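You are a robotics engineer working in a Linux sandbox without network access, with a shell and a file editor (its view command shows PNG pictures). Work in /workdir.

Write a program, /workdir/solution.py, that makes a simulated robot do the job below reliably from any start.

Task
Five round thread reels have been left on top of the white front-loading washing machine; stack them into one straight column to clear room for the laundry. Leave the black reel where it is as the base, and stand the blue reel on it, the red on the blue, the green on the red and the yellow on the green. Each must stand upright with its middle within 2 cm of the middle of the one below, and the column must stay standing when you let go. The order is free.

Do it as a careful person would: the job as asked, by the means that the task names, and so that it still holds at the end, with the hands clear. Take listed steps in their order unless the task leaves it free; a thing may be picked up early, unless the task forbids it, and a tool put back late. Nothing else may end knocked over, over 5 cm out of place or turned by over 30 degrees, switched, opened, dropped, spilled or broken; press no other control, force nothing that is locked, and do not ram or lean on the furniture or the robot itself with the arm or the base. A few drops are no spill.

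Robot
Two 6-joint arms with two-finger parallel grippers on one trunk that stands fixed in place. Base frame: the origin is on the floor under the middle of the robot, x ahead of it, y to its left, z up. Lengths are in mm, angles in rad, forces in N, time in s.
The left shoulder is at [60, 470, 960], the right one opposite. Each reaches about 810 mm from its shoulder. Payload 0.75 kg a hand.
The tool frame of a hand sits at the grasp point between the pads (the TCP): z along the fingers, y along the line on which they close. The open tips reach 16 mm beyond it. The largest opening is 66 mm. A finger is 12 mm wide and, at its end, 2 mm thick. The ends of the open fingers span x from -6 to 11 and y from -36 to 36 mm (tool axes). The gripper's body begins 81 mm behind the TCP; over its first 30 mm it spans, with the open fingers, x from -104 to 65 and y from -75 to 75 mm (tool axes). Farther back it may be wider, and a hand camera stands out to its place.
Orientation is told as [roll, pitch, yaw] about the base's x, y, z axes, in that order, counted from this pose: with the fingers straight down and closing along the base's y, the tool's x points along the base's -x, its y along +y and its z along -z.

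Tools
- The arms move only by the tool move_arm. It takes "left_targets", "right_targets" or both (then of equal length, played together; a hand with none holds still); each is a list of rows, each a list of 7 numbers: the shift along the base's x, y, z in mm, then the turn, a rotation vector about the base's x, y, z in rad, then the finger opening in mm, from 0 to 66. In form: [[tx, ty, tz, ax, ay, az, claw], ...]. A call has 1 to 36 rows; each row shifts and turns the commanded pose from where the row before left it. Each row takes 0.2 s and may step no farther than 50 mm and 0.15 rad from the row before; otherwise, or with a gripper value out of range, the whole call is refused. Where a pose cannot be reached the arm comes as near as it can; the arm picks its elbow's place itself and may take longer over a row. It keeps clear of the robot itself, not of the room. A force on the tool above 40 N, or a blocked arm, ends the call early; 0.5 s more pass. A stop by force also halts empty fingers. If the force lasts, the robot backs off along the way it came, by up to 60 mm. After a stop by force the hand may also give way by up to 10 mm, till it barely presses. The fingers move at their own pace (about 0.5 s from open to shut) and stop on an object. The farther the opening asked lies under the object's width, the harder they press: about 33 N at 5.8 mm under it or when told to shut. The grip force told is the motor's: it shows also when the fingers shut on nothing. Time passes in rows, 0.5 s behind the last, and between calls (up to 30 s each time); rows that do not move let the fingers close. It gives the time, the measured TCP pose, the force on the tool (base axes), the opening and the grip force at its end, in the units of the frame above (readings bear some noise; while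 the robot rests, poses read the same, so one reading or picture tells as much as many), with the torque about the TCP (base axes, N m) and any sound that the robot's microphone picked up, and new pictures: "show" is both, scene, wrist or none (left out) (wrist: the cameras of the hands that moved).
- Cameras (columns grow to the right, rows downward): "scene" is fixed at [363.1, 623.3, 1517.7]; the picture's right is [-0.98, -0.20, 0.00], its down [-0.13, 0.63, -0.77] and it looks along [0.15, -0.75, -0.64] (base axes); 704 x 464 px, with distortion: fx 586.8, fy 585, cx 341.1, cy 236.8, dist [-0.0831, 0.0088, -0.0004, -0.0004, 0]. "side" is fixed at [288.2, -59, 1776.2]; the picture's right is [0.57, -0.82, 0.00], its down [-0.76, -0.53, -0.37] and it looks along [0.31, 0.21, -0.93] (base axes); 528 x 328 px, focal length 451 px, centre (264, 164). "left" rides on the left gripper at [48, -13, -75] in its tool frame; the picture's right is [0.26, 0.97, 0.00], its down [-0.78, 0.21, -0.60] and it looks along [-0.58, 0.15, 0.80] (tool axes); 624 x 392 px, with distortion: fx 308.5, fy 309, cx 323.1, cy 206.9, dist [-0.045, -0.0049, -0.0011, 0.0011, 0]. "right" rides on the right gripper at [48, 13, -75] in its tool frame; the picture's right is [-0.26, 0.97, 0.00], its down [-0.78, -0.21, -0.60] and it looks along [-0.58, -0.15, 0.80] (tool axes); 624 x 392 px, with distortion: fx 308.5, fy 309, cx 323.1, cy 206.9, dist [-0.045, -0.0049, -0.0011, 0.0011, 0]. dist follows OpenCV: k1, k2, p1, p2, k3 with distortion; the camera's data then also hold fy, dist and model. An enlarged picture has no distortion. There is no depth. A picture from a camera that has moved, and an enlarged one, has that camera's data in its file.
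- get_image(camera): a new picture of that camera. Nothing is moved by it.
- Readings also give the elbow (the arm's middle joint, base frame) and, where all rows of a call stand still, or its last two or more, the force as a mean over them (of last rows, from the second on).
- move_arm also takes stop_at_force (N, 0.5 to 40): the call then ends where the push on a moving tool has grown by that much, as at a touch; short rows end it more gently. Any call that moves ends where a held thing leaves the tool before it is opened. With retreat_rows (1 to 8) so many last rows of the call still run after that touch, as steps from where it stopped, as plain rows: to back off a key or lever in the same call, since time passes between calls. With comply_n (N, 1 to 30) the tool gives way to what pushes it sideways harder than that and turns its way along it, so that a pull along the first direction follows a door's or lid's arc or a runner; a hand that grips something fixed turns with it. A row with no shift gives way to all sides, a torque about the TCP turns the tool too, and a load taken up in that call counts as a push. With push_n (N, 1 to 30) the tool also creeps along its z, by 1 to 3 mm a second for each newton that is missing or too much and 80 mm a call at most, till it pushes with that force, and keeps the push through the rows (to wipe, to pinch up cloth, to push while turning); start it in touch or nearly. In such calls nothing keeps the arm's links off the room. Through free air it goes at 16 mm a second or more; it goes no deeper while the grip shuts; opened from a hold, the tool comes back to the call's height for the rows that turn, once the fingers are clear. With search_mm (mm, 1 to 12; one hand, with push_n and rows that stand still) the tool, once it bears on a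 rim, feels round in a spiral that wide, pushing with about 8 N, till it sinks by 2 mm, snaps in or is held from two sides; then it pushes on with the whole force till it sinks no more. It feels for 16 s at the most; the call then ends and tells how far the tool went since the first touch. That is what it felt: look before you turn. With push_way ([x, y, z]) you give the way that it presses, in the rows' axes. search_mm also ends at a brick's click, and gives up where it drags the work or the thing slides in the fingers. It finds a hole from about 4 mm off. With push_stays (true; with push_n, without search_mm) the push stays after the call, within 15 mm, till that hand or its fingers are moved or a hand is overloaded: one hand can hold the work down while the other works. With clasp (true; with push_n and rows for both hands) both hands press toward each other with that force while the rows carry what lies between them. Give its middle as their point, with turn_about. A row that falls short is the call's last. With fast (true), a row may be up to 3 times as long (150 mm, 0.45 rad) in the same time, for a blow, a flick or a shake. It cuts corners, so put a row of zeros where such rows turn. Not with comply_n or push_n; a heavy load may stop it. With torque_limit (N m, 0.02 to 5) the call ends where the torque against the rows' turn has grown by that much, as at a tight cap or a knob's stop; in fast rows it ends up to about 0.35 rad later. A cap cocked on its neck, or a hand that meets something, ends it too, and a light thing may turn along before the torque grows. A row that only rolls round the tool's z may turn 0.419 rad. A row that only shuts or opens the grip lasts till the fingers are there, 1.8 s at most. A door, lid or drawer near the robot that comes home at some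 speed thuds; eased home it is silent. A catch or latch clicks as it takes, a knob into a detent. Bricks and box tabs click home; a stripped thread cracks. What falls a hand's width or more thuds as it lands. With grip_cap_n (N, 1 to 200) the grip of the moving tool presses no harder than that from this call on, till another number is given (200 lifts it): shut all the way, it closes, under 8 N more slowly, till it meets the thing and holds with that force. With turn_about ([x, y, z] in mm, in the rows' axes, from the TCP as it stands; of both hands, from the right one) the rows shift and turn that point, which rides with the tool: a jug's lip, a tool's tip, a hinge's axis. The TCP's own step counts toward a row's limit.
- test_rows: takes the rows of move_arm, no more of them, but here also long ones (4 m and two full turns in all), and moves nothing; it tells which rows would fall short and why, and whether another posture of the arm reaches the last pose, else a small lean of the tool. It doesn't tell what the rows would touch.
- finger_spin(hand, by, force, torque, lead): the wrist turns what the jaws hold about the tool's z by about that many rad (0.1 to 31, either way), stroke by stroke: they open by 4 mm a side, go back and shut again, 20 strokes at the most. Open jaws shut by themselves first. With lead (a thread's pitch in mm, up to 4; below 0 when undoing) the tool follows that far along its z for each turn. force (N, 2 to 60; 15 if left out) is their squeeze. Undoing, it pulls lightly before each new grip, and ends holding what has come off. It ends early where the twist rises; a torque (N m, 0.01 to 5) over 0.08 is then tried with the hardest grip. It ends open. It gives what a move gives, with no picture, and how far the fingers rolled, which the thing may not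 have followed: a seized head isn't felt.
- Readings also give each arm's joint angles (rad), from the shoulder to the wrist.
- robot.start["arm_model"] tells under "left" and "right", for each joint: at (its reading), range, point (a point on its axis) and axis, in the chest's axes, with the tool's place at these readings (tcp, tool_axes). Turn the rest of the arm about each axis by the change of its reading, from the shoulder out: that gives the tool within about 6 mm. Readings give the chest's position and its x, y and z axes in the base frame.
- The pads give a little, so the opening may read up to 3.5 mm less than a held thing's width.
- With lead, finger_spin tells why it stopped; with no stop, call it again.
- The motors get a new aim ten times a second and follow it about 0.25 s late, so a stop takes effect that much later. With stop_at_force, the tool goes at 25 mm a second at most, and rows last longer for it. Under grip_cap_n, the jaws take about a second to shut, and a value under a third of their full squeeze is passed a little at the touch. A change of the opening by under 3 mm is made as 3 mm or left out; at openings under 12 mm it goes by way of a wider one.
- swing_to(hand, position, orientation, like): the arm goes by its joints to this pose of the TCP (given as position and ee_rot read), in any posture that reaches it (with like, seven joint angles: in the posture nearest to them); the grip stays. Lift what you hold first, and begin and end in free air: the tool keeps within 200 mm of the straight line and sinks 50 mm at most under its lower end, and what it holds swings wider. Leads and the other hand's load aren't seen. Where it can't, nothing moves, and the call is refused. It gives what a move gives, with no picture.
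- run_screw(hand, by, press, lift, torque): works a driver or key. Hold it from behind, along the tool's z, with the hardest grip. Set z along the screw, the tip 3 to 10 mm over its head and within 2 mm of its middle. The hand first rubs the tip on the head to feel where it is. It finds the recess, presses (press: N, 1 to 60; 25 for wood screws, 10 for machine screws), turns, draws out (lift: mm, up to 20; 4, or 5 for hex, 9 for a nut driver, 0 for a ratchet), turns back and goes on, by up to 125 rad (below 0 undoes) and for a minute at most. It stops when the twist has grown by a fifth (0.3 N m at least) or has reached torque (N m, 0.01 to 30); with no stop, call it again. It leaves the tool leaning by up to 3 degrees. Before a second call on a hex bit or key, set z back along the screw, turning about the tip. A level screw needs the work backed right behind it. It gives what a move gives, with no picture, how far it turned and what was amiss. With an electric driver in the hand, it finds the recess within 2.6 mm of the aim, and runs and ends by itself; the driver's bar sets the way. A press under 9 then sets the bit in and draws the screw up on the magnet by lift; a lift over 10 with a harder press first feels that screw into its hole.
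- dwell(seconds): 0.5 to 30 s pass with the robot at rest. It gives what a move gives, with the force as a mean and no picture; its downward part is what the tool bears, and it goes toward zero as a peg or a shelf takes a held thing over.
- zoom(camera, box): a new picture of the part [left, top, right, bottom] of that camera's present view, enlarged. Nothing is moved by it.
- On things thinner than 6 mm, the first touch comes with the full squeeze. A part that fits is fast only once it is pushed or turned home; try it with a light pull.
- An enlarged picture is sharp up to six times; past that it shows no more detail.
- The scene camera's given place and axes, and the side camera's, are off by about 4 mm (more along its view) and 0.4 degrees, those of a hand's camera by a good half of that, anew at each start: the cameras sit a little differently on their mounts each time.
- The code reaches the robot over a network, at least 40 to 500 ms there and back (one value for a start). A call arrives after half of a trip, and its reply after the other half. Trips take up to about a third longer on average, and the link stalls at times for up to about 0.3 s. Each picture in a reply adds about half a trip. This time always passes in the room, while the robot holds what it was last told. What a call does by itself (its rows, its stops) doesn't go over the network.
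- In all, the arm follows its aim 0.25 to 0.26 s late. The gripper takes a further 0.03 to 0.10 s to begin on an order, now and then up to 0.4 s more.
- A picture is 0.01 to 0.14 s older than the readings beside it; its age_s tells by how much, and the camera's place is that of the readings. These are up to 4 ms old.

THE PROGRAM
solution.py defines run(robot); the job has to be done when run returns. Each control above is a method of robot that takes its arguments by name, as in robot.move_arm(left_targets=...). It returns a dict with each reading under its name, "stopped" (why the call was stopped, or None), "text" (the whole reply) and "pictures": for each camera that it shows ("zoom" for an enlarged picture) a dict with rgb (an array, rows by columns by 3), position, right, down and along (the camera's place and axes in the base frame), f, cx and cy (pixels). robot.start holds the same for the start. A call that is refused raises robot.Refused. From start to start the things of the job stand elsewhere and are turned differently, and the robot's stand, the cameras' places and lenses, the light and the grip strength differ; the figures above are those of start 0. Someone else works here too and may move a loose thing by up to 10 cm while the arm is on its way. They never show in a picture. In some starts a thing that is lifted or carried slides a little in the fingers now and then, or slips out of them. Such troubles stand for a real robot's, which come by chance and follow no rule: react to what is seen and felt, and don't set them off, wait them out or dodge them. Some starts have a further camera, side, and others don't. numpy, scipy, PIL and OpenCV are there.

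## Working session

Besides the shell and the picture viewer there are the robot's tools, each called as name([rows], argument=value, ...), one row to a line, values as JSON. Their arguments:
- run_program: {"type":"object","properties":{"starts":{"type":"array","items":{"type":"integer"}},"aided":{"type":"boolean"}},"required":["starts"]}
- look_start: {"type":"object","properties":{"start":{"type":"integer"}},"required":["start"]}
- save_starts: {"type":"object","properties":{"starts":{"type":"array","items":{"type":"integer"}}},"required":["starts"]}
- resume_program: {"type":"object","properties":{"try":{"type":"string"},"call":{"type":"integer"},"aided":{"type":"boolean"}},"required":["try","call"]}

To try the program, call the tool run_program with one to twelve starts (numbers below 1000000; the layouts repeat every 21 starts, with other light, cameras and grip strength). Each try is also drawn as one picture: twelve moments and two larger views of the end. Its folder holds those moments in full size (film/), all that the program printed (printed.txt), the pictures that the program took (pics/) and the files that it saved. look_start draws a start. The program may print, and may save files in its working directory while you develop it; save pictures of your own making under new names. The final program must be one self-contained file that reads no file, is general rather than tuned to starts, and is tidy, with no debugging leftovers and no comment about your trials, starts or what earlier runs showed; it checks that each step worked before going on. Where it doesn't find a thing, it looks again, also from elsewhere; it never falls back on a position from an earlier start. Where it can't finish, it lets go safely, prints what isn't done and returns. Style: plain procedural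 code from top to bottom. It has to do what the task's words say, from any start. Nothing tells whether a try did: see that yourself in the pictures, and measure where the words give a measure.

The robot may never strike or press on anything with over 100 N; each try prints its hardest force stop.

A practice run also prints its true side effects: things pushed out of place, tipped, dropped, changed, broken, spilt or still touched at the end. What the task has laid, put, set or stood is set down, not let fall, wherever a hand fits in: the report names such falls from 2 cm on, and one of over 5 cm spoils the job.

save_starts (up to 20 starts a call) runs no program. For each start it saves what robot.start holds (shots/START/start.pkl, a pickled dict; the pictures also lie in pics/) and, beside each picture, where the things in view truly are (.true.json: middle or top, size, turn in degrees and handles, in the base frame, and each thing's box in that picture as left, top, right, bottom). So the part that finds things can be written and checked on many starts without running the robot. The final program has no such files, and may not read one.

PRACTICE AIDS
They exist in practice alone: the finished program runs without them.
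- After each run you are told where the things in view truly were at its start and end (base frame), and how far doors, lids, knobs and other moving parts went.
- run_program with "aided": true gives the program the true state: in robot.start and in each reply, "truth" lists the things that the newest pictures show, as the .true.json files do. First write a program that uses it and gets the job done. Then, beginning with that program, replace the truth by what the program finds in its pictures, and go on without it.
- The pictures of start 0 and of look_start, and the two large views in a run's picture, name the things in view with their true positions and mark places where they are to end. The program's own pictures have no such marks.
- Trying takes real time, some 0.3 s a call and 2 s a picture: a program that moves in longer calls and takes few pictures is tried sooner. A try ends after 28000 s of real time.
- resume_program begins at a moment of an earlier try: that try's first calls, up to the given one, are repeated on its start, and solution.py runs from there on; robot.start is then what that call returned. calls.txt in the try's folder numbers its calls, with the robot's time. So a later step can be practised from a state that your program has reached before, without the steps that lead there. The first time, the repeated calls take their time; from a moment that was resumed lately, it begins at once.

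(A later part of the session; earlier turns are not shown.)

View /workdir/view/a.png

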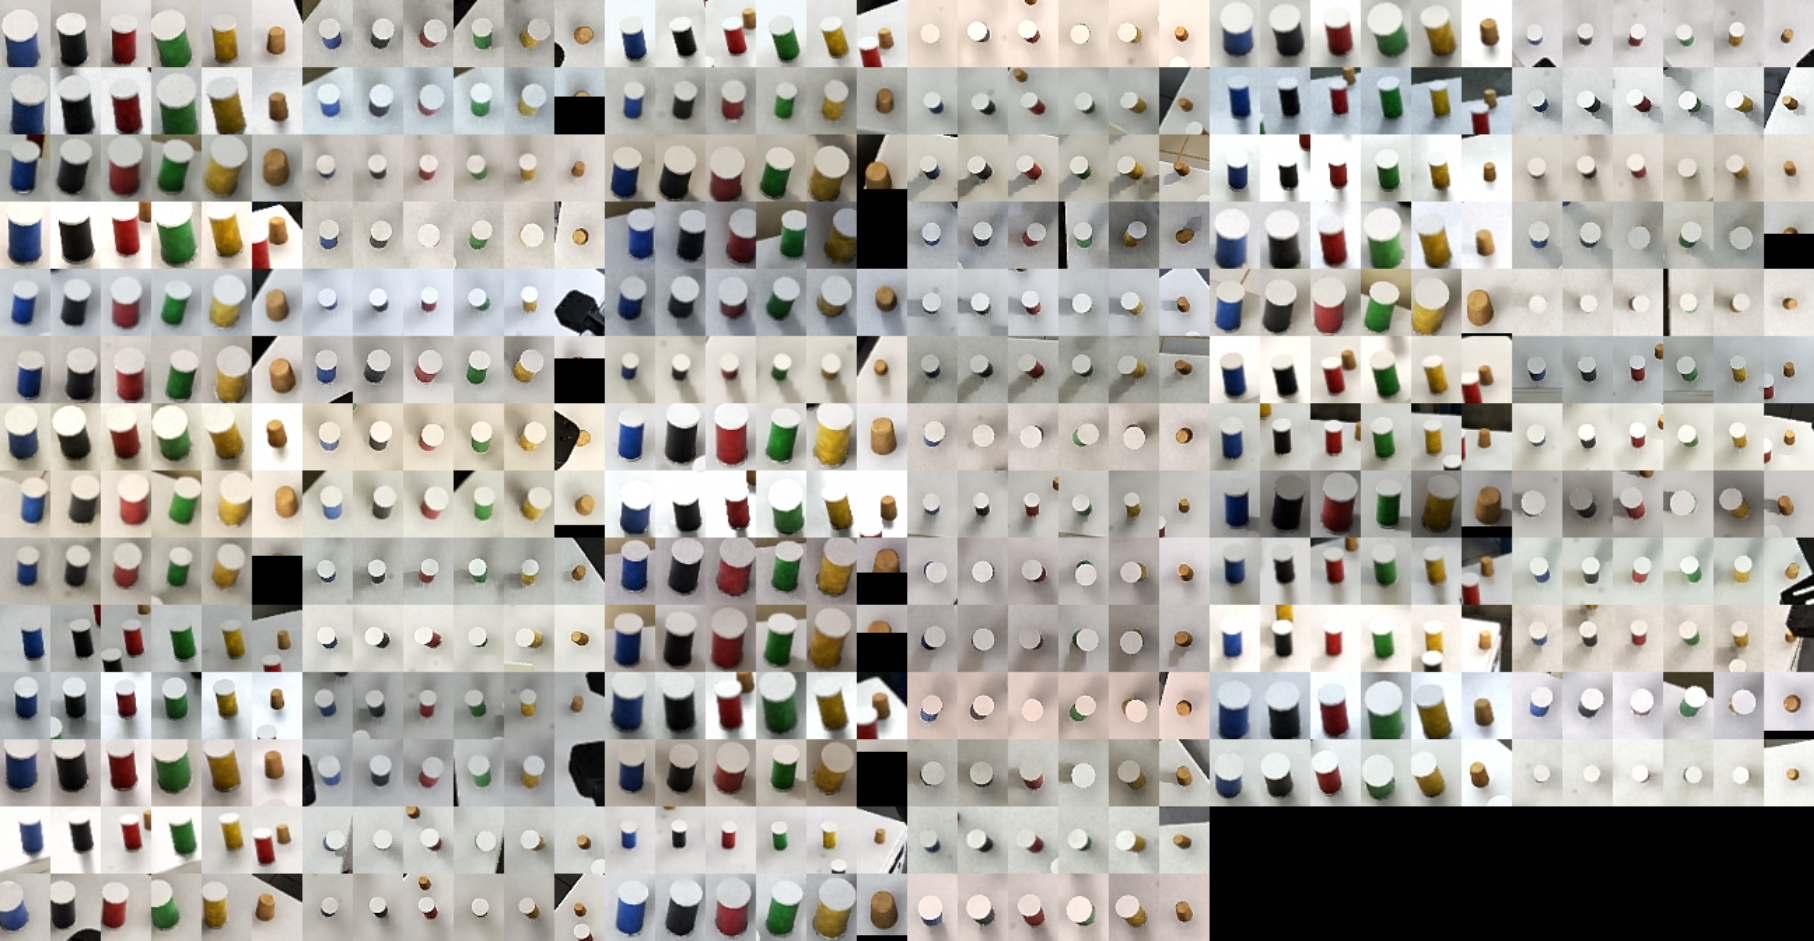

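```bash
cd /workdir; mkdir -p src
cat > src/1_head.py <<'E'
"""Stack five thread reels into one column: black (left in place), blue, red, green, yellow.

The fixed camera finds the reels. The hand's camera guides each grasp, and measures the held
reel against the one below while it is set down. Lengths are in mm, angles in rad.
"""
import itertools

import cv2
import numpy as np
from scipy.optimize import least_squares
from scipy.spatial import Delaunay
from scipy.spatial.transform import Rotation

ORDER = ("black", "blue", "red", "green", "yellow")
HUES = {"blue": (222, 20), "red": (0, 14), "green": (118, 30), "yellow": (46, 10), "cork": (31, 9)}

# A reel is a faceted roll of thread between two white flanges.
HEIGHT, FLANGE, THREAD, THREAD_HALF, FACETS = 55.0, 16.0, 14.4, 24.5, 14
CORK_RADIUS, CORK_HEIGHT = 14.0, 30.0

# The space in front of the robot in which things are sought.
SPACE_X, SPACE_Y, SPACE_Z = (300, 900), (-480, 480), (700, 1050)

UP = np.array([0.0, 0.0, 1.0])


# ---------------------------------------------------------------- geometry

def unit(vector):
    return vector / np.linalg.norm(vector, axis=-1, keepdims=True)


def heading(angle):
    return np.array([np.cos(angle), np.sin(angle), 0.0])


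def rotation(vector):
    return Rotation.from_rotvec(vector).as_matrix()


def turn_between(start, end):
    """The smallest rotation that takes one unit vector to another."""
    normal = np.cross(start, end)
    sine = np.linalg.norm(normal)
    return rotation(normal * np.arctan2(sine, start @ end) / max(sine, 1e-9))


def grid(*ranges):
    return np.stack(np.meshgrid(*ranges, indexing="ij"), -1).reshape(-1, len(ranges)).astype(float)


def ramp(value, zero, one):
    return np.clip((value - zero) / (one - zero), 0, 1)

E
cat > src/2_vision.py <<'E'

# ---------------------------------------------------------------- pictures

def project(picture, points):
    """The pixels (column, row) of points in the base frame."""
    offset = points - picture["position"]
    depth = np.maximum(offset @ picture["along"], 1.0)
    x, y = offset @ picture["right"] / depth, offset @ picture["down"] / depth
    if picture.get("dist") is not None:
        k1, k2, p1, p2, k3 = picture["dist"][:5]
        r2 = np.minimum(x * x + y * y, 2.0)
        radial = 1 + r2 * (k1 + r2 * (k2 + r2 * k3))
        x, y = (x * radial + 2 * p1 * x * y + p2 * (r2 + 2 * x * x),
                y * radial + 2 * p2 * x * y + p1 * (r2 + 2 * y * y))
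    focal_y = picture.get("fy") or picture["f"]
    return np.stack([picture["cx"] + picture["f"] * x, picture["cy"] + focal_y * y], -1) - 0.5


def in_view(image, pixels, margin=0):
    return ((pixels >= margin) & (pixels <= np.array(image.shape[1::-1]) - 1 - margin)).all(-1)


def look_up(image, pixels):
    """The image's values at the nearest pixels."""
    index = np.clip(pixels + 0.5, 0, np.array(image.shape[1::-1]) - 1).astype(int)
    return image[index[..., 1], index[..., 0]]


def colour_mask(picture, colour):
    """How well each pixel has the colour, from 0 to 1."""
    smooth = cv2.GaussianBlur(picture["rgb"].astype(np.float32) / 255, (0, 0), 0.7)
    hue, saturation, value = cv2.split(cv2.cvtColor(smooth, cv2.COLOR_RGB2HSV))
    brightness = value / max(np.percentile(value, 90), 0.3)
    if colour == "black":
        return ramp(brightness, 0.42, 0.28) * ramp(saturation * brightness, 0.14, 0.08)
    if colour == "white":
        return ramp(brightness, 0.3, 0.45) * ramp(saturation, 0.35, 0.25)
    middle, width = HUES[colour]
    off = np.abs((hue - middle + 180) % 360 - 180)
    return (ramp(off, width + 8, width) * ramp(saturation, 0.22, 0.4)
            * ramp(saturation * brightness, 0.03, 0.07))


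def reel_points(eye, centres, axis, places):
    """Points given as (toward the eye, sideways, along the axis), for reels at these centres."""
    sideways = unit(np.cross(axis, eye - centres))
    frames = np.stack([np.cross(sideways, axis), sideways, np.broadcast_to(axis, sideways.shape)], -2)
    return centres[..., None, :] + places @ frames


def match_reels(picture, mask, centres, axis):
    """For each centre: how well a reel there has the colour inside its outline and not outside."""
    arc = np.linspace(-0.95, 0.95, 5)
    inside = np.array([[THREAD * np.cos(a), THREAD * np.sin(a), h]
                       for a in arc for h in np.linspace(-21, 21, 7)])
    outside = np.array([[0, side * 18, h] for side in (-1, 1) for h in np.linspace(-21, 21, 7)]
                       + [[FLANGE * np.cos(a), FLANGE * np.sin(a), h] for a in arc for h in (-27, 27)])
    scores = np.zeros(len(centres))
    pixels = project(picture, reel_points(picture["position"], centres, axis, inside[[14, 17, 20]]))
    likely = np.flatnonzero((look_up(mask, pixels) * in_view(mask, pixels)).max(1) > 0.5)
    for places, sign in ((inside, 1), (outside, -1)):
        pixels = project(picture, reel_points(picture["position"], centres[likely], axis, places))
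        seen = in_view(mask, pixels)
        scores[likely] += sign * (look_up(mask, pixels) * seen).sum(1) / (seen.sum(1) + 1)
        likely = likely[scores[likely] > 0.3]
    return scores


def outline(eye, centre, axis, spin):
    """Points on the visible edge of a reel's thread, each with a neighbour along that edge
    and one outside of it. spin is the angle from the eye's direction to a corner of the facets."""
    count, facet = 24, 2 * np.pi / FACETS
    height = (eye - centre) @ axis
    distance = np.linalg.norm(eye - centre - height * axis)
    corners = spin + facet * np.arange(FACETS)
    bearings = np.sin(corners) / (distance - THREAD * np.cos(corners))
    along, arc = np.linspace(-22, 22, count), np.linspace(-1.1, 1.1, count)
    flats = np.cos(facet / 2) / np.cos((arc - spin) % facet - facet / 2)
    points, tangents, outward = [], [], []
    for sign in (-1, 1):
        corner = corners[np.argmax(sign * bearings)]
        points.append(np.outer(along, UP) + THREAD * heading(corner))
        tangents.append(np.tile(UP, (count, 1)))
        outward.append(np.tile([0, sign, 0], (count, 1)))
        radius = flats * (FLANGE if sign * height > THREAD_HALF else THREAD)
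        points.append(np.c_[radius * np.cos(arc), radius * np.sin(arc), np.full(count, sign * THREAD_HALF)])
        tangents.append(np.c_[-np.sin(arc), np.cos(arc), np.zeros(count)])
        outward.append(np.tile(sign * UP, (count, 1)))
    points = np.vstack(points)
    places = np.vstack([points, points + 0.3 * np.vstack(tangents), points + 0.3 * np.vstack(outward)])
    return reel_points(eye, centre, axis, places).reshape(3, -1, 3)


def find_edges(picture, mask, shape, reach):
    """Where the colour ends, within reach pixels across the outline: pixels, normals, which were found."""
    pixels, ahead, outside = project(picture, shape)
    normals = unit((ahead - pixels)[:, ::-1] * [1, -1])
    normals *= np.sign((normals * (outside - pixels)).sum(1, keepdims=True))
    steps = np.arange(-np.ceil(reach) - 4, np.ceil(reach) + 4.1, 0.5)
    probes = (pixels[:, None] + steps[:, None] * normals[:, None]).astype(np.float32)
    colours, inside = (cv2.remap(image.astype(np.float32), probes, None, cv2.INTER_LINEAR,
                                 borderMode=cv2.BORDER_REPLICATE) for image in (picture["rgb"], mask))
    contrast = np.linalg.norm(colours[:, 4:] - colours[:, :-4], axis=2)
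    ends = np.maximum(inside[:, :-16], inside[:, 4:-12]) - np.minimum(inside[:, 16:], inside[:, 12:-4])
    rows, best = np.arange(len(pixels)), (contrast[:, 6:-6] * np.clip(2 * ends, 0, 1)).argmax(1)
    before, peak, after = (contrast[rows, best + k] for k in (5, 6, 7))
    nudge = np.clip(0.25 * (before - after) / np.minimum(before - 2 * peak + after, -1e-6), -0.5, 0.5)
    edges = pixels + (steps[best + 8] + nudge)[:, None] * normals
    return edges, normals, in_view(mask, edges, 3) & (ends[rows, best] > 0.3) & (peak > 12)


def fit_reel(picture, mask, start, axis, expected, spread, tilt_spread):
    """Fit the reel's outline to the picture, beginning at start. What the picture leaves open is
    taken from the expected centre and the given axis, within the spreads.
    Gives the centre, the axis, the share of the visible outline that fits and the share that is visible."""
    eye = picture["position"]
    scale = picture["f"] / max((start - eye) @ picture["along"], 30)
    sideways = unit(np.cross(axis, eye - start))
    tilts = np.array([sideways, np.cross(sideways, axis)])

    def shape(state):
        return outline(eye, state[:3], unit(axis + state[3:5] @ tilts), state[5])

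    def misses(state, edges, normals, found, softness):
        miss = ((project(picture, shape(state)[0]) - edges) * normals).sum(1)[found] / softness
        return np.r_[np.sign(miss) * np.sqrt(np.log1p(miss ** 2)) * min(softness, 0.7),
                     (state[:3] - expected) / spread, state[3:5] / tilt_spread]

    def solve(state, edge_data, softness):
        return least_squares(misses, state, args=(*edge_data, softness), max_nfev=12,
                             x_scale=[1, 1, 1, 0.02, 0.02, 0.1], diff_step=1e-6)

    state = np.r_[start, 0, 0, 0.1]
    for reach in (5.0, 2.5, 1.2):
        edge_data = find_edges(picture, mask, shape(state), max(reach * scale, 2))
        state = solve(state, edge_data, max(0.3 * reach * scale, 0.6)).x
    edge_data = find_edges(picture, mask, shape(state), max(0.8 * scale, 2))
    spins = 0.05 + np.arange(4) * np.pi / (2 * FACETS)
    state = min((solve(np.r_[state[:5], spin], edge_data, 0.5) for spin in spins), key=lambda s: s.cost).x
    edges, normals, found = find_edges(picture, mask, shape(state), max(1.5 * scale, 3))
    pixels = project(picture, shape(state)[0])
    visible = in_view(mask, pixels, 3)
    fits = found & (np.abs(((pixels - edges) * normals).sum(1)) < max(0.3 * scale, 0.7))
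    return state[:3], unit(axis + state[3:5] @ tilts), fits.sum() / max(visible.sum(), 16), visible.mean()


def reel_candidates(picture, colour, heights, axes, step):
    """The few places, at these heights and with these axes, that look most like the reel."""
    mask = colour_mask(picture, colour)
    centres = grid(np.arange(*SPACE_X, step), np.arange(*SPACE_Y, step), heights)
    pixels = project(picture, centres)
    near = cv2.dilate(mask, np.ones((21, 21), np.uint8))
    centres = centres[in_view(mask, pixels) & (look_up(near, pixels) > 0.5)]
    if not len(centres):
        return []
    pixels = project(picture, centres)
    scores = np.array([match_reels(picture, mask, centres, axis) for axis in axes])
    candidates = []
    while scores.max() > 0.4 and len(candidates) < 3:
        which, best = np.unravel_index(scores.argmax(), scores.shape)
        candidates.append((scores[which, best], centres[best], axes[which]))
        size = picture["f"] * HEIGHT / np.linalg.norm(centres[best] - picture["position"])
        scores[:, np.linalg.norm(pixels - pixels[best], axis=1) < 0.6 * size] = 0
    return candidates


def find_cork(picture, top):
    """The middle of a cork that stands on the white top, or None."""
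    mask, white = colour_mask(picture, "cork"), colour_mask(picture, "white")
    centres = grid(np.arange(*SPACE_X, 3), np.arange(*SPACE_Y, 3), [top + CORK_HEIGHT / 2])
    pixels = project(picture, centres)
    centres = centres[in_view(mask, pixels) & (look_up(mask, pixels) > 0.5)]
    if not len(centres):
        return None
    ring = np.array([np.cos(a) * picture["right"] + np.sin(a) * picture["down"]
                     for a in np.linspace(0, 2 * np.pi, 12, endpoint=False)])
    inner, outer = (project(picture, centres[:, None] + radius * ring) for radius in (8, 22))
    scores = (look_up(mask, inner).mean(1) - look_up(mask, outer).mean(1)) * ramp(look_up(white, outer).mean(1), 0.2, 0.5)
    return centres[scores >= scores.max() - 0.03], scores.max()

E
cat > /tmp/g.py <<'E'
import pickle,sys,json,glob,time
exec(open('src/1_head.py').read()+open('src/2_vision.py').read())
np.set_printoptions(suppress=True,precision=1,linewidth=200)
names=['blue','black','red','green','yellow','cork']
def truth(i):
    T=[]
    for f in sorted(glob.glob(f'shots/{i}/pics/*.true.json'),key=lambda f:'scene' not in f):
        for t in json.load(open(f))['things']:
            if 'size' in t and t['centre'] not in T: T.append(t['centre'])
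    return dict(zip(names,np.array(T)))
if __name__=='__main__':
  for i in range(40):
    s=pickle.load(open(f'shots/{i}/start.pkl','rb')); T=truth(i); pic=s['pictures']['scene']; out=''; t0=time.time()
    for n in names[:5]:
        C=reel_candidates(pic,n,np.arange(720,1051,40) if n=='blue' else [877.5],[UP],3)
        sc,c,a=C[0]
        f=fit_reel(pic,colour_mask(pic,n),c,a,c,60,0.02)
        e=pic['position']; c2=e+(f[0]-e)*(877.5-e[2])/(f[0][2]-e[2])
        out+=f' {n[:3]} {sc:.2f}/{C[1][0] if len(C)>1 else 0:.2f} q{f[2]:.2f} dz{f[0][2]-877.5:4.0f} e{np.linalg.norm(c2-T[n]):3.0f}|'
    print(i,out,'%.1fs'%(time.time()-t0))
E
python3 /tmp/g.py
```

```text
0  blu 0.90/0.66 q0.61 dz  -3 e 10| bla 0.88/0.56 q0.75 dz   6 e 11| red 0.93/0.00 q0.82 dz   3 e 13| gre 0.84/0.46 q0.77 dz   5 e 10| yel 0.93/0.00 q0.71 dz   4 e 13| 0.9s
1  blu 0.95/0.55 q0.66 dz   8 e 10| bla 0.92/0.50 q0.69 dz   3 e  9| red 0.91/0.00 q0.70 dz  19 e 11| gre 0.85/0.00 q0.67 dz  15 e  9| yel 0.95/0.00 q0.71 dz   3 e  8| 1.1s
2  blu 0.96/0.58 q0.73 dz -15 e  3| bla 0.83/0.79 q0.79 dz  -3 e  3| red 0.83/0.62 q0.68 dz   5 e  2| gre 0.82/0.00 q0.68 dz  -7 e  3| yel 0.88/0.41 q0.58 dz   4 e  3| 0.7s
3  blu 0.92/0.72 q0.60 dz  14 e  4| bla 0.85/0.55 q0.69 dz   4 e  5| red 0.95/0.00 q0.83 dz  10 e 10| gre 0.84/0.00 q0.61 dz  11 e  4| yel 0.92/0.00 q0.72 dz  24 e 10| 0.9s
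4  blu 0.95/0.53 q0.86 dz -16 e  5| bla 0.70/0.61 q0.72 dz -12 e  4| red 0.80/0.60 q0.73 dz   8 e  3| gre 0.79/0.00 q0.80 dz -15 e  4| yel 0.77/0.00 q0.57 dz  -0 e  2| 0.7s
5  blu 0.97/0.53 q0.72 dz -17 e 11| bla 0.94/0.51 q0.69 dz  -2 e  9| red 0.87/0.56 q0.72 dz -10 e  9| gre 0.83/0.68 q0.62 dz  -4 e 10| yel 0.84/0.48 q0.64 dz  13 e  8| 0.7s
6  blu 0.86/0.54 q0.61 dz  10 e  4| bla 0.85/0.48 q0.73 dz  22 e  5| red 0.86/0.00 q0.79 dz  12 e  5| gre 0.72/0.00 q0.64 dz  15 e  5| yel 0.83/0.00 q0.69 dz  26 e  6| 0.8s
7  blu 0.90/0.00 q0.77 dz -27 e  9| bla 0.74/0.50 q0.67 dz  -2 e  9| red 0.84/0.55 q0.72 dz  10 e  9| gre 0.80/0.00 q0.77 dz  -1 e 10| yel 0.86/0.50 q0.57 dz  12 e  8| 0.7s
8  blu 0.87/0.54 q0.75 dz -27 e  6| bla 0.79/0.68 q0.72 dz  -9 e  6| red 0.77/0.68 q0.64 dz   3 e  5| gre 0.82/0.00 q0.76 dz  -9 e  7| yel 0.85/0.47 q0.70 dz  17 e  5| 0.7s
9  blu 0.95/0.60 q0.76 dz  -2 e  9| bla 0.82/0.48 q0.86 dz  -9 e 10| red 0.88/0.41 q0.83 dz  -8 e 11| gre 0.89/0.00 q0.81 dz   8 e  8| yel 0.93/0.42 q0.74 dz  10 e 10| 1.1s
10  blu 0.89/0.63 q0.74 dz  23 e 11| bla 0.85/0.47 q0.77 dz   5 e 12| red 0.89/0.00 q0.73 dz  17 e 15| gre 0.78/0.00 q0.70 dz  12 e 11| yel 0.89/0.00 q0.73 dz  26 e 14| 0.9s
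11  blu 0.88/0.66 q0.57 dz  -2 e 14| bla 0.85/0.59 q0.73 dz   7 e 13| red 0.88/0.00 q0.69 dz   5 e 16| gre 0.75/0.00 q0.66 dz   5 e 12| yel 0.95/0.00 q0.69 dz  11 e 16| 0.8s
12  blu 0.89/0.54 q0.73 dz  -3 e 16| bla 0.74/0.59 q0.74 dz   4 e 18| red 0.91/0.44 q0.81 dz  -1 e 25| gre 0.75/0.00 q0.75 dz   9 e 16| yel 0.94/0.00 q0.83 dz  21 e 25| 0.9s
13  blu 0.88/0.46 q0.53 dz  -3 e 16| bla 0.81/0.60 q0.76 dz   5 e 16| red 0.89/0.00 q0.85 dz  -1 e 16| gre 0.80/0.51 q0.68 dz  11 e 17| yel 0.94/0.00 q0.64 dz   9 e 17| 0.7s
14  blu 0.93/0.61 q0.75 dz  -9 e 11| bla 0.82/0.52 q0.85 dz  -8 e 11| red 0.92/0.51 q0.79 dz  -4 e 12| gre 0.76/0.00 q0.72 dz  -7 e 10| yel 0.95/0.00 q0.76 dz  18 e 12| 1.0s
15  blu 0.88/0.56 q0.77 dz -45 e  5| bla 0.78/0.76 q0.75 dz -18 e  3| red 0.72/0.64 q0.68 dz -13 e  2| gre 0.71/0.00 q0.80 dz -16 e  5| yel 0.86/0.00 q0.72 dz   0 e  3| 0.7s
16  blu 0.88/0.68 q0.67 dz   9 e 11| bla 0.84/0.79 q0.68 dz   6 e  9| red 0.80/0.64 q0.60 dz  31 e  9| gre 0.80/0.00 q0.66 dz  15 e 11| yel 0.81/0.48 q0.56 dz  26 e  9| 0.7s
17  blu 0.90/0.50 q0.83 dz   1 e 13| bla 0.93/0.69 q0.69 dz  17 e 13| red 0.82/0.64 q0.64 dz   2 e 11| gre 0.87/0.00 q0.69 dz   5 e 14| yel 0.89/0.00 q0.45 dz  14 e 13| 0.7s
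18  blu 0.88/0.56 q0.79 dz  12 e  4| bla 0.83/0.74 q0.64 dz  25 e  5| red 0.59/0.52 q0.74 dz-136 e483| gre 0.70/0.00 q0.71 dz  14 e  4| yel 0.56/0.00 q0.42 dz  67 e  6| 0.7s
19  blu 0.58/0.00 q0.58 dz -90 e  4| bla 0.61/0.44 q0.54 dz -22 e  4| red 0.59/0.48 q0.44 dz   8 e  5| gre 0.54/0.00 q0.60 dz  -2 e  4| yel 0.53/0.46 q0.42 dz  21 e  4| 0.7s
20  blu 0.96/0.46 q0.85 dz  -8 e  3| bla 0.93/0.41 q0.72 dz   5 e  3| red 0.91/0.55 q0.77 dz   1 e  3| gre 0.91/0.00 q0.81 dz   2 e  3| yel 0.95/0.00 q0.65 dz   5 e  3| 0.7s
21  blu 0.88/0.72 q0.71 dz  16 e  7| bla 0.88/0.50 q0.74 dz  12 e  9| red 0.78/0.00 q0.67 dz  -0 e 10| gre 0.71/0.58 q0.68 dz  18 e  7| yel 0.83/0.00 q0.79 dz  18 e 11| 0.9s
22  blu 0.94/0.50 q0.76 dz  -9 e  9| bla 0.91/0.75 q0.75 dz   2 e  7| red 0.95/0.64 q0.70 dz  13 e  6| gre 0.85/0.00 q0.76 dz   7 e  9| yel 0.92/0.00 q0.75 dz  29 e  6| 0.8s
23  blu 0.96/0.65 q0.73 dz  -4 e  5| bla 0.92/0.72 q0.74 dz  -1 e  4| red 0.91/0.65 q0.69 dz  -6 e  3| gre 0.77/0.00 q0.68 dz -10 e  4| yel 0.91/0.00 q0.57 dz   4 e  4| 0.7s
24  blu 0.90/0.64 q0.68 dz   5 e  4| bla 0.85/0.50 q0.59 dz   0 e  4| red 0.83/0.00 q0.73 dz  -9 e  3| gre 0.73/0.00 q0.65 dz   5 e  4| yel 0.88/0.00 q0.69 dz  27 e  2| 1.0s
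25  blu 0.88/0.52 q0.69 dz -10 e  6| bla 0.88/0.65 q0.75 dz   7 e  6| red 0.74/0.72 q0.71 dz  19 e  4| gre 0.84/0.00 q0.79 dz   1 e  7| yel 0.85/0.47 q0.56 dz  30 e  4| 0.7s
26  blu 0.88/0.61 q0.77 dz -63 e 12| bla 0.68/0.51 q0.79 dz -25 e 14| red 0.84/0.00 q0.80 dz  -7 e 16| gre 0.68/0.40 q0.74 dz -13 e 13| yel 0.88/0.00 q0.85 dz  -9 e 16| 0.8s
27  blu 0.93/0.53 q0.80 dz  -7 e  2| bla 0.87/0.75 q0.78 dz   1 e  2| red 0.82/0.64 q0.68 dz   6 e  2| gre 0.82/0.00 q0.74 dz   6 e  3| yel 0.87/0.00 q0.64 dz   6 e  2| 0.8s
28  blu 0.85/0.69 q0.68 dz  12 e  4| bla 0.81/0.45 q0.73 dz  -2 e  4| red 0.79/0.00 q0.66 dz  -1 e  4| gre 0.65/0.00 q0.64 dz  15 e  4| yel 0.92/0.00 q0.80 dz  15 e  3| 0.8s
29  blu 0.94/0.76 q0.77 dz   7 e  8| bla 0.82/0.63 q0.88 dz -12 e  9| red 0.75/0.46 q0.88 dz -19 e 10| gre 0.85/0.00 q0.83 dz  -4 e  8| yel 0.80/0.00 q0.76 dz  -3 e  9| 1.3s
30  blu 0.89/0.61 q0.71 dz -32 e  6| bla 0.77/0.46 q0.72 dz   2 e  7| red 0.81/0.55 q0.79 dz   4 e  8| gre 0.70/0.00 q0.70 dz   1 e  5| yel 0.89/0.00 q0.83 dz  27 e  8| 0.9s
31  blu 0.90/0.69 q0.54 dz  -8 e  6| bla 0.83/0.67 q0.68 dz   8 e  7| red 0.79/0.00 q0.73 dz   2 e 11| gre 0.77/0.00 q0.51 dz  -3 e  6| yel 0.92/0.00 q0.71 dz  11 e 11| 1.1s
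32  blu 0.90/0.00 q0.74 dz -11 e 11| bla 0.76/0.56 q0.76 dz  -4 e 10| red 0.84/0.59 q0.71 dz   1 e  9| gre 0.83/0.00 q0.82 dz  -6 e 12| yel 0.90/0.43 q0.57 dz   5 e 10| 0.9s
33  blu 0.95/0.73 q0.70 dz -22 e 10| bla 0.78/0.43 q0.76 dz -16 e 12| red 0.90/0.46 q0.77 dz -14 e 17| gre 0.76/0.00 q0.73 dz -11 e 10| yel 0.94/0.00 q0.78 dz   5 e 17| 1.2s
34  blu 0.89/0.52 q0.78 dz -17 e  6| bla 0.78/0.56 q0.82 dz -19 e  6| red 0.92/0.00 q0.74 dz  -9 e  6| gre 0.83/0.00 q0.81 dz -11 e  6| yel 0.96/0.00 q0.81 dz   4 e  7| 0.9s
35  blu 0.94/0.53 q0.66 dz  -4 e  2| bla 0.89/0.52 q0.80 dz   6 e  2| red 0.87/0.68 q0.61 dz   5 e  2| gre 0.83/0.00 q0.73 dz  -3 e  3| yel 0.96/0.00 q0.72 dz  36 e  3| 0.8s
36  blu 0.90/0.62 q0.76 dz -43 e 10| bla 0.70/0.47 q0.78 dz -10 e 12| red 0.84/0.00 q0.83 dz  -7 e 14| gre 0.73/0.00 q0.67 dz  -3 e  9| yel 0.88/0.41 q0.81 dz  16 e 14| 1.3s
37  blu 0.89/0.56 q0.79 dz -61 e  6| bla 0.74/0.53 q0.83 dz -26 e  6| red 0.91/0.52 q0.85 dz -19 e  6| gre 0.74/0.00 q0.81 dz  -8 e  6| yel 0.76/0.00 q0.62 dz -34 e  6| 0.9s
38  blu 0.90/0.55 q0.62 dz  -0 e  7| bla 0.81/0.44 q0.60 dz   6 e  8| red 0.84/0.00 q0.70 dz  -5 e  9| gre 0.69/0.00 q0.44 dz  14 e  8| yel 0.86/0.00 q0.76 dz  23 e 10| 1.2s
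39  blu 0.78/0.58 q0.56 dz  36 e  8| bla 0.70/0.45 q0.58 dz  28 e  9| red 0.87/0.00 q0.78 dz   8 e 10| gre 0.47/0.00 q0.34 dz  50 e  9| yel 0.83/0.45 q0.75 dz  30 e 11| 0.9s
```

```bash
cd /workdir; python3 - <<'E'
import re
s=open('src/2_vision.py').read()
a=s.index('def reel_points'); b=s.index('def outline')
s=s[:a]+'''def reel_points(eye, centres, axis, places, overhang=0.0):
    """Points given as (toward the eye, sideways, along the axis), for reels at these centres.
    With an overhang, they crowd into the part of the thread that the nearer flange does not hide."""
    sideways = unit(np.cross(axis, eye - centres))
    toward = np.cross(sideways, axis)
    slope = ((eye - centres) @ axis) / ((eye - centres) * toward).sum(-1)
    hidden = np.clip(overhang * slope[..., None], -30, 30)
    heights = places[:, 2] * (1 - np.abs(hidden) / (2 * THREAD_HALF)) - hidden / 2
    return (centres[..., None, :] + places[:, :1] * toward[..., None, :]
            + places[:, 1:2] * sideways[..., None, :] + heights[..., None] * axis)


def match_reels(picture, mask, centres, axis):
    """For each centre: how well a reel there has the colour inside its outline and not outside."""
    eye, arc = picture["position"], np.linspace(-0.9, 0.9, 5)
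    inside = np.array([THREAD * heading(a) + h * UP for a in arc for h in np.linspace(-21, 21, 7)])
    outside = np.array([[0, side * 18, h] for side in (-1, 1) for h in np.linspace(-21, 21, 7)]
                       + [FLANGE * heading(a) + h * UP for a in arc for h in (-27, 27)])
    scores = np.zeros(len(centres))
    pixels = project(picture, reel_points(eye, centres, axis, inside[[14, 17, 20]], 3.0))
    likely = np.flatnonzero((look_up(mask, pixels) * in_view(mask, pixels)).max(1) > 0.5)
    for places, overhang, sign in ((inside, 3.0, 1), (outside, 0.0, -1)):
        pixels = project(picture, reel_points(eye, centres[likely], axis, places, overhang))
        seen = in_view(mask, pixels)
        scores[likely] += sign * (look_up(mask, pixels) * seen).sum(1) / (seen.sum(1) + 1)
        likely = likely[scores[likely] > 0.3]
    return scores


'''+s[b:]
s=s.replace('''    return reel_points(eye, centre, axis, places).reshape(3, -1, 3)
''','''    overhang = np.tile(np.repeat([7.0, 0.0], count), 6) * (abs(height) > THREAD_HALF)
    return reel_points(eye, centre, axis, places, overhang).reshape(3, -1, 3)
''')
s=s.replace('''    return centres[scores >= scores.max() - 0.03], scores.max()
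''','''    return centres[scores.argmax()], scores.max()
''')
open('src/2_vision.py','w').write(s)
E
cat > /tmp/h.py <<'E'
exec(open('/tmp/g.py').read().split("if __name__")[0])
for i in range(40):
    s=pickle.load(open(f'shots/{i}/start.pkl','rb')); T=truth(i); pic=s['pictures']['scene']; out=''
    for n in names[:5]:
        C=reel_candidates(pic,n,np.arange(720,1051,40) if n=='blue' else [877.5],[UP],3)
        sc,c,a=C[0]; e=pic['position']; c2=e+(c-e)*(877.5-e[2])/(c[2]-e[2])
        if sc<0.7 or np.linalg.norm(c2-T[n])>26: out+=f' {n[:3]} {sc:.2f}/{C[1][0] if len(C)>1 else 0:.2f} e{np.linalg.norm(c2-T[n]):3.0f}|'
    for cam,pic in s['pictures'].items():
        r=find_cork(pic,850)
        if r: out+=f' {cam} {r[1]:.2f} e{np.linalg.norm(r[0]-T["cork"]):.0f}'
    print(i,out)
E
python3 /tmp/h.py
```

```text
0  scene 1.00 e9 right 1.00 e9 left 0.82 e455 side 1.00 e6
1  scene 1.00 e5 right 1.00 e13 left 1.00 e48 side 0.62 e473
2  scene 1.00 e3 right 0.99 e28 side 1.00 e4
3  scene 1.00 e15 right 1.00 e4 left 0.28 e647 side 1.00 e3
4  scene 1.00 e1 right 1.00 e15 side 0.58 e547
5  scene 1.00 e5 right 0.67 e8 left 0.48 e497 side 0.84 e192
6  scene 1.00 e9 right 1.00 e7 left 0.32 e465 side 0.93 e3
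7  scene 1.00 e7 right 1.00 e44 left 0.72 e172 side 1.00 e3
8  scene 0.89 e185 right 1.00 e8 side 1.00 e6
9  scene 1.00 e10 right 1.00 e16 left 0.00 e735 side 1.00 e1
10  scene 1.00 e17 right 1.00 e36 side 1.00 e6
11  scene 1.00 e20 right 1.00 e7 left 0.34 e460 side 0.80 e192
12  red 0.95/0.51 e 27| scene 1.00 e27 right 1.00 e22 side 1.00 e8
13  scene 1.00 e14 right 1.00 e12 left 0.62 e186 side 1.00 e1
14  scene 1.00 e10 right 1.00 e39 left -0.00 e660 side 1.00 e9
15  scene 1.00 e5 right 1.00 e29 side 1.00 e4
16  bla 0.87/0.87 e533| scene 0.86 e9 right 0.61 e219 left 0.25 e748 side 0.99 e221
17  scene 0.62 e204 right 1.00 e31 left 0.30 e479 side 1.00 e5
18  red 0.62/0.56 e493| scene 1.00 e7 right 1.00 e20 side 1.00 e5
19  blu 0.67/0.00 e  5| red 0.69/0.53 e  7| gre 0.62/0.00 e  4| scene 1.00 e4 right 1.00 e4 left 0.05 e689 side 1.00 e10
20  scene 1.00 e2 right 1.00 e18 left 0.52 e452 side 1.00 e2
21  scene 1.00 e8 right 1.00 e9 left 0.61 e154 side 1.00 e3
22  scene 0.93 e199 right 1.00 e10 left 0.83 e48 side 1.00 e4
23  scene 1.00 e190 right 1.00 e28 left 0.39 e415 side 1.00 e4
24  scene 0.99 e8 right 1.00 e6 left 0.83 e20 side 1.00 e5
25  scene 0.99 e198 right 1.00 e15 left 0.78 e572 side 1.00 e3
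26  scene 0.99 e12 right 1.00 e10 side 1.00 e5
27  scene 1.00 e0 right 1.00 e12 left 0.69 e546 side 1.00 e6
28  scene 1.00 e7 right 1.00 e34 left 0.58 e177 side 1.00 e9
29  scene 0.91 e16 right 0.98 e1 side 1.00 e10
30  scene 1.00 e14 right 1.00 e21 left 0.17 e716 side 1.00 e4
31  scene 1.00 e12 right 0.98 e27 left 0.57 e481 side 0.78 e620
32  scene 1.00 e10 right 1.00 e13 left 0.39 e520 side 0.97 e1
33  scene 1.00 e14 right 1.00 e15 side 1.00 e2
34  scene 0.88 e17 right 1.00 e10 left 0.07 e741 side 1.00 e2
35  scene 1.00 e5 right 1.00 e39 left 0.93 e226 side 1.00 e8
36  scene 1.00 e20 right 0.95 e17 left 0.01 e734 side 1.00 e3
37  scene 1.00 e12 right 0.71 e221 side 1.00 e216
38  scene 1.00 e11 right 1.00 e32 left 0.52 e176 side 0.99 e5
39  gre 0.57/0.00 e  9| scene 1.00 e9 right 1.00 e16 left 0.52 e578 side 0.94 e4
```

```bash
cd /workdir; cat > /tmp/h.py <<'E'
exec(open('/tmp/g.py').read().split("if __name__")[0])
ims=[]
for i,n in ((18,'red'),(39,'green'),(19,'green'),(18,'yellow'),(16,'black'),(39,'black'),(6,'green')):
    s=pickle.load(open(f'shots/{i}/start.pkl','rb')); T=truth(i); pic=s['pictures']['scene']
    p=project(pic,T[n]).astype(int); m=colour_mask(pic,n)
    sl=np.s_[p[1]-25:p[1]+25,p[0]-20:p[0]+20]
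    hsv=cv2.cvtColor(pic['rgb'][sl].astype(np.float32)/255,cv2.COLOR_RGB2HSV)
    print(i,n,(hsv[28:34,20]*[1,100,100]).round().tolist())
    ims.append(cv2.resize(np.vstack([pic['rgb'][sl][:,:,::-1],np.dstack([m[sl]*255]*3).astype(np.uint8)]),None,fx=5,fy=5,interpolation=0))
cv2.imwrite('view/a.png',np.hstack(ims))
E
python3 /tmp/h.py
```

```text
18 red [[342.0, 36.0, 30.0], [346.0, 45.0, 29.0], [350.0, 49.0, 30.0], [347.0, 51.0, 28.0], [343.0, 50.0, 27.0], [343.0, 52.0, 24.0]]
39 green [[180.0, 2.0, 93.0], [150.0, 2.0, 93.0], [140.0, 2.0, 94.0], [127.0, 4.0, 97.0], [112.0, 7.0, 88.0], [110.0, 22.0, 42.0]]
19 green [[110.0, 57.0, 25.0], [110.0, 55.0, 25.0], [109.0, 56.0, 22.0], [100.0, 57.0, 18.0], [86.0, 30.0, 27.0], [64.0, 17.0, 40.0]]
18 yellow [[44.0, 27.0, 39.0], [45.0, 47.0, 37.0], [46.0, 53.0, 35.0], [42.0, 56.0, 34.0], [41.0, 57.0, 30.0], [45.0, 54.0, 29.0]]
16 black [[38.0, 9.0, 85.0], [36.0, 9.0, 64.0], [33.0, 10.0, 44.0], [24.0, 36.0, 5.0], [0.0, 7.0, 6.0], [0.0, 0.0, 7.0]]
39 black [[72.0, 17.0, 11.0], [48.0, 12.0, 16.0], [60.0, 7.0, 18.0], [84.0, 11.0, 18.0], [90.0, 10.0, 16.0], [60.0, 8.0, 15.0]]
6 green [[104.0, 58.0, 33.0], [104.0, 59.0, 32.0], [106.0, 58.0, 32.0], [105.0, 60.0, 31.0], [105.0, 61.0, 31.0], [106.0, 57.0, 32.0]]
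```

View /workdir/view/a.png

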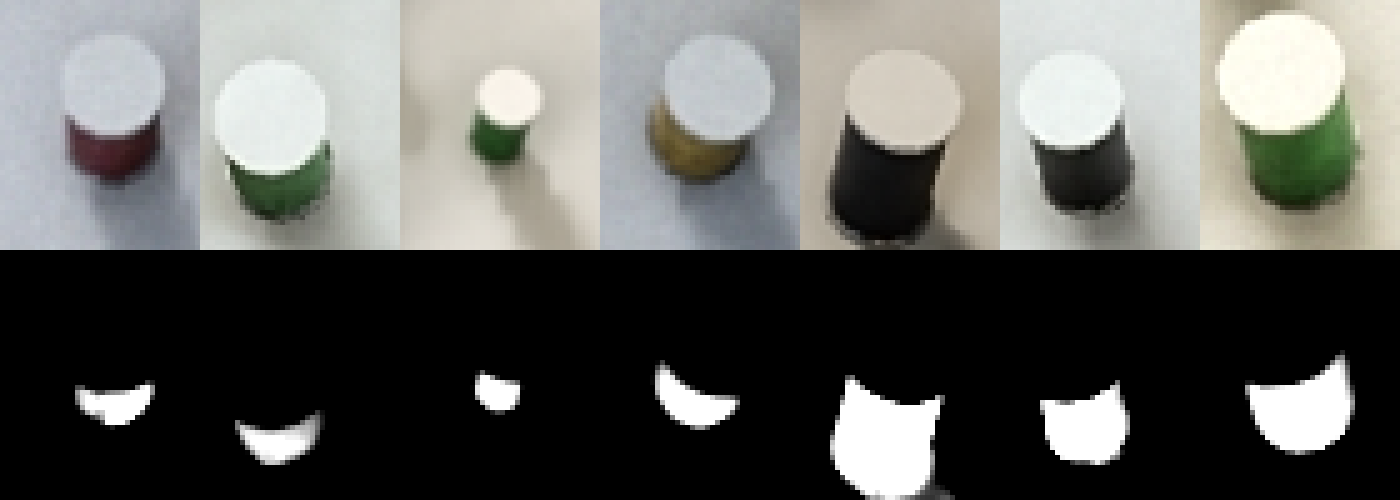

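```bash
cd /workdir; python3 - <<'E'
s=open('src/2_vision.py').read()
a=s.index('def colour_mask'); b=s.index('    if colour == "black"')
s=s[:a]+'''def colour_mask(picture, colour):
    """How well each pixel has the colour, from 0 to 1, with the picture's pale parts taken as white."""
    smooth = np.exp(cv2.GaussianBlur(np.log(picture["rgb"].astype(np.float32) + 8), (0, 0), 0.7)) - 8
    pixels = smooth[::3, ::3].reshape(-1, 3)
    white = np.maximum(np.median(pixels[pixels.min(1) >= np.percentile(pixels.min(1), 80)], axis=0), 60)
    hue, saturation, brightness = cv2.split(cv2.cvtColor(np.maximum(smooth, 0) / white, cv2.COLOR_RGB2HSV))
'''+s[b:]
a=s.index('def find_cork')
s=s[:a]+'''def cork_in(picture, top, others):
    """The middle of the cork that stands on the white top, or None. others: middles of things that are not it."""
    mask, white = colour_mask(picture, "cork"), colour_mask(picture, "white")
    centres = grid(np.arange(*SPACE_X, 3), np.arange(*SPACE_Y, 3), [top + CORK_HEIGHT / 2])
    pixels = project(picture, centres)
    centres = centres[in_view(mask, pixels) & (look_up(mask, pixels) > 0.5)]
    for other in others:
        sight_line = unit(other - picture["position"])
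        centres = centres[np.linalg.norm(np.cross(centres - other, sight_line), axis=1) > 36]
    ring = np.array([np.cos(a) * picture["right"] + np.sin(a) * picture["down"]
                     for a in np.linspace(0, 2 * np.pi, 12, endpoint=False)])
    inner, outer = (project(picture, centres[:, None] + radius * ring) for radius in (7, 22))
    scores = look_up(mask, inner).mean(1) - look_up(mask, outer).mean(1)
    scores *= look_up(white, outer).mean(1) > 0.45
    return centres[scores.argmax()] if len(scores) and scores.max() > 0.8 else None

'''
open('src/2_vision.py','w').write(s)
s=open('src/1_head.py').read().replace('"red": (0, 14)','"red": (358, 15)').replace('"cork": (31, 9)','"cork": (30, 7)')
open('src/1_head.py','w').write(s)
E
cat > /tmp/h.py <<'E'
exec(open('/tmp/g.py').read().split("if __name__")[0])
for i in range(40):
    s=pickle.load(open(f'shots/{i}/start.pkl','rb')); T=truth(i); pic=s['pictures']['scene']; out=''; F={}
    for n in names[:5]:
        C=reel_candidates(pic,n,np.arange(720,1051,40) if n=='blue' else [877.5],[UP],3)
        sc,c,a=C[0]; e=pic['position']; c2=e+(c-e)*(877.5-e[2])/(c[2]-e[2]); F[n]=c2
        if sc<0.75 or np.linalg.norm(c2-T[n])>28: out+=f' {n[:3]} {sc:.2f}/{C[1][0] if len(C)>1 else 0:.2f} e{np.linalg.norm(c2-T[n]):3.0f}|'
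    for cam,pic in s['pictures'].items():
        r=cork_in(pic,850,[F['yellow']])
        if r is None and cam=='scene': out+=' nocork'
        if r is not None and np.linalg.norm(r-T["cork"])>30: out+=f' {cam} e{np.linalg.norm(r-T["cork"]):.0f}'
    if out: print(i,out)
E
python3 /tmp/h.py
```

```text
0  left e455
1  left e48
7  right e44
8  nocork
10  right e36
12  scene e32
14  right e39
17  nocork right e31
18  red 0.67/0.62 e  6|
19  red 0.66/0.54 e  7| gre 0.63/0.00 e  4| yel 0.72/0.42 e  5|
22  left e400
25  nocork left e569
27  left e545
28  right e47
31  side e620
35  right e39 left e494
38  right e32
39  gre 0.58/0.00 e  9|
```

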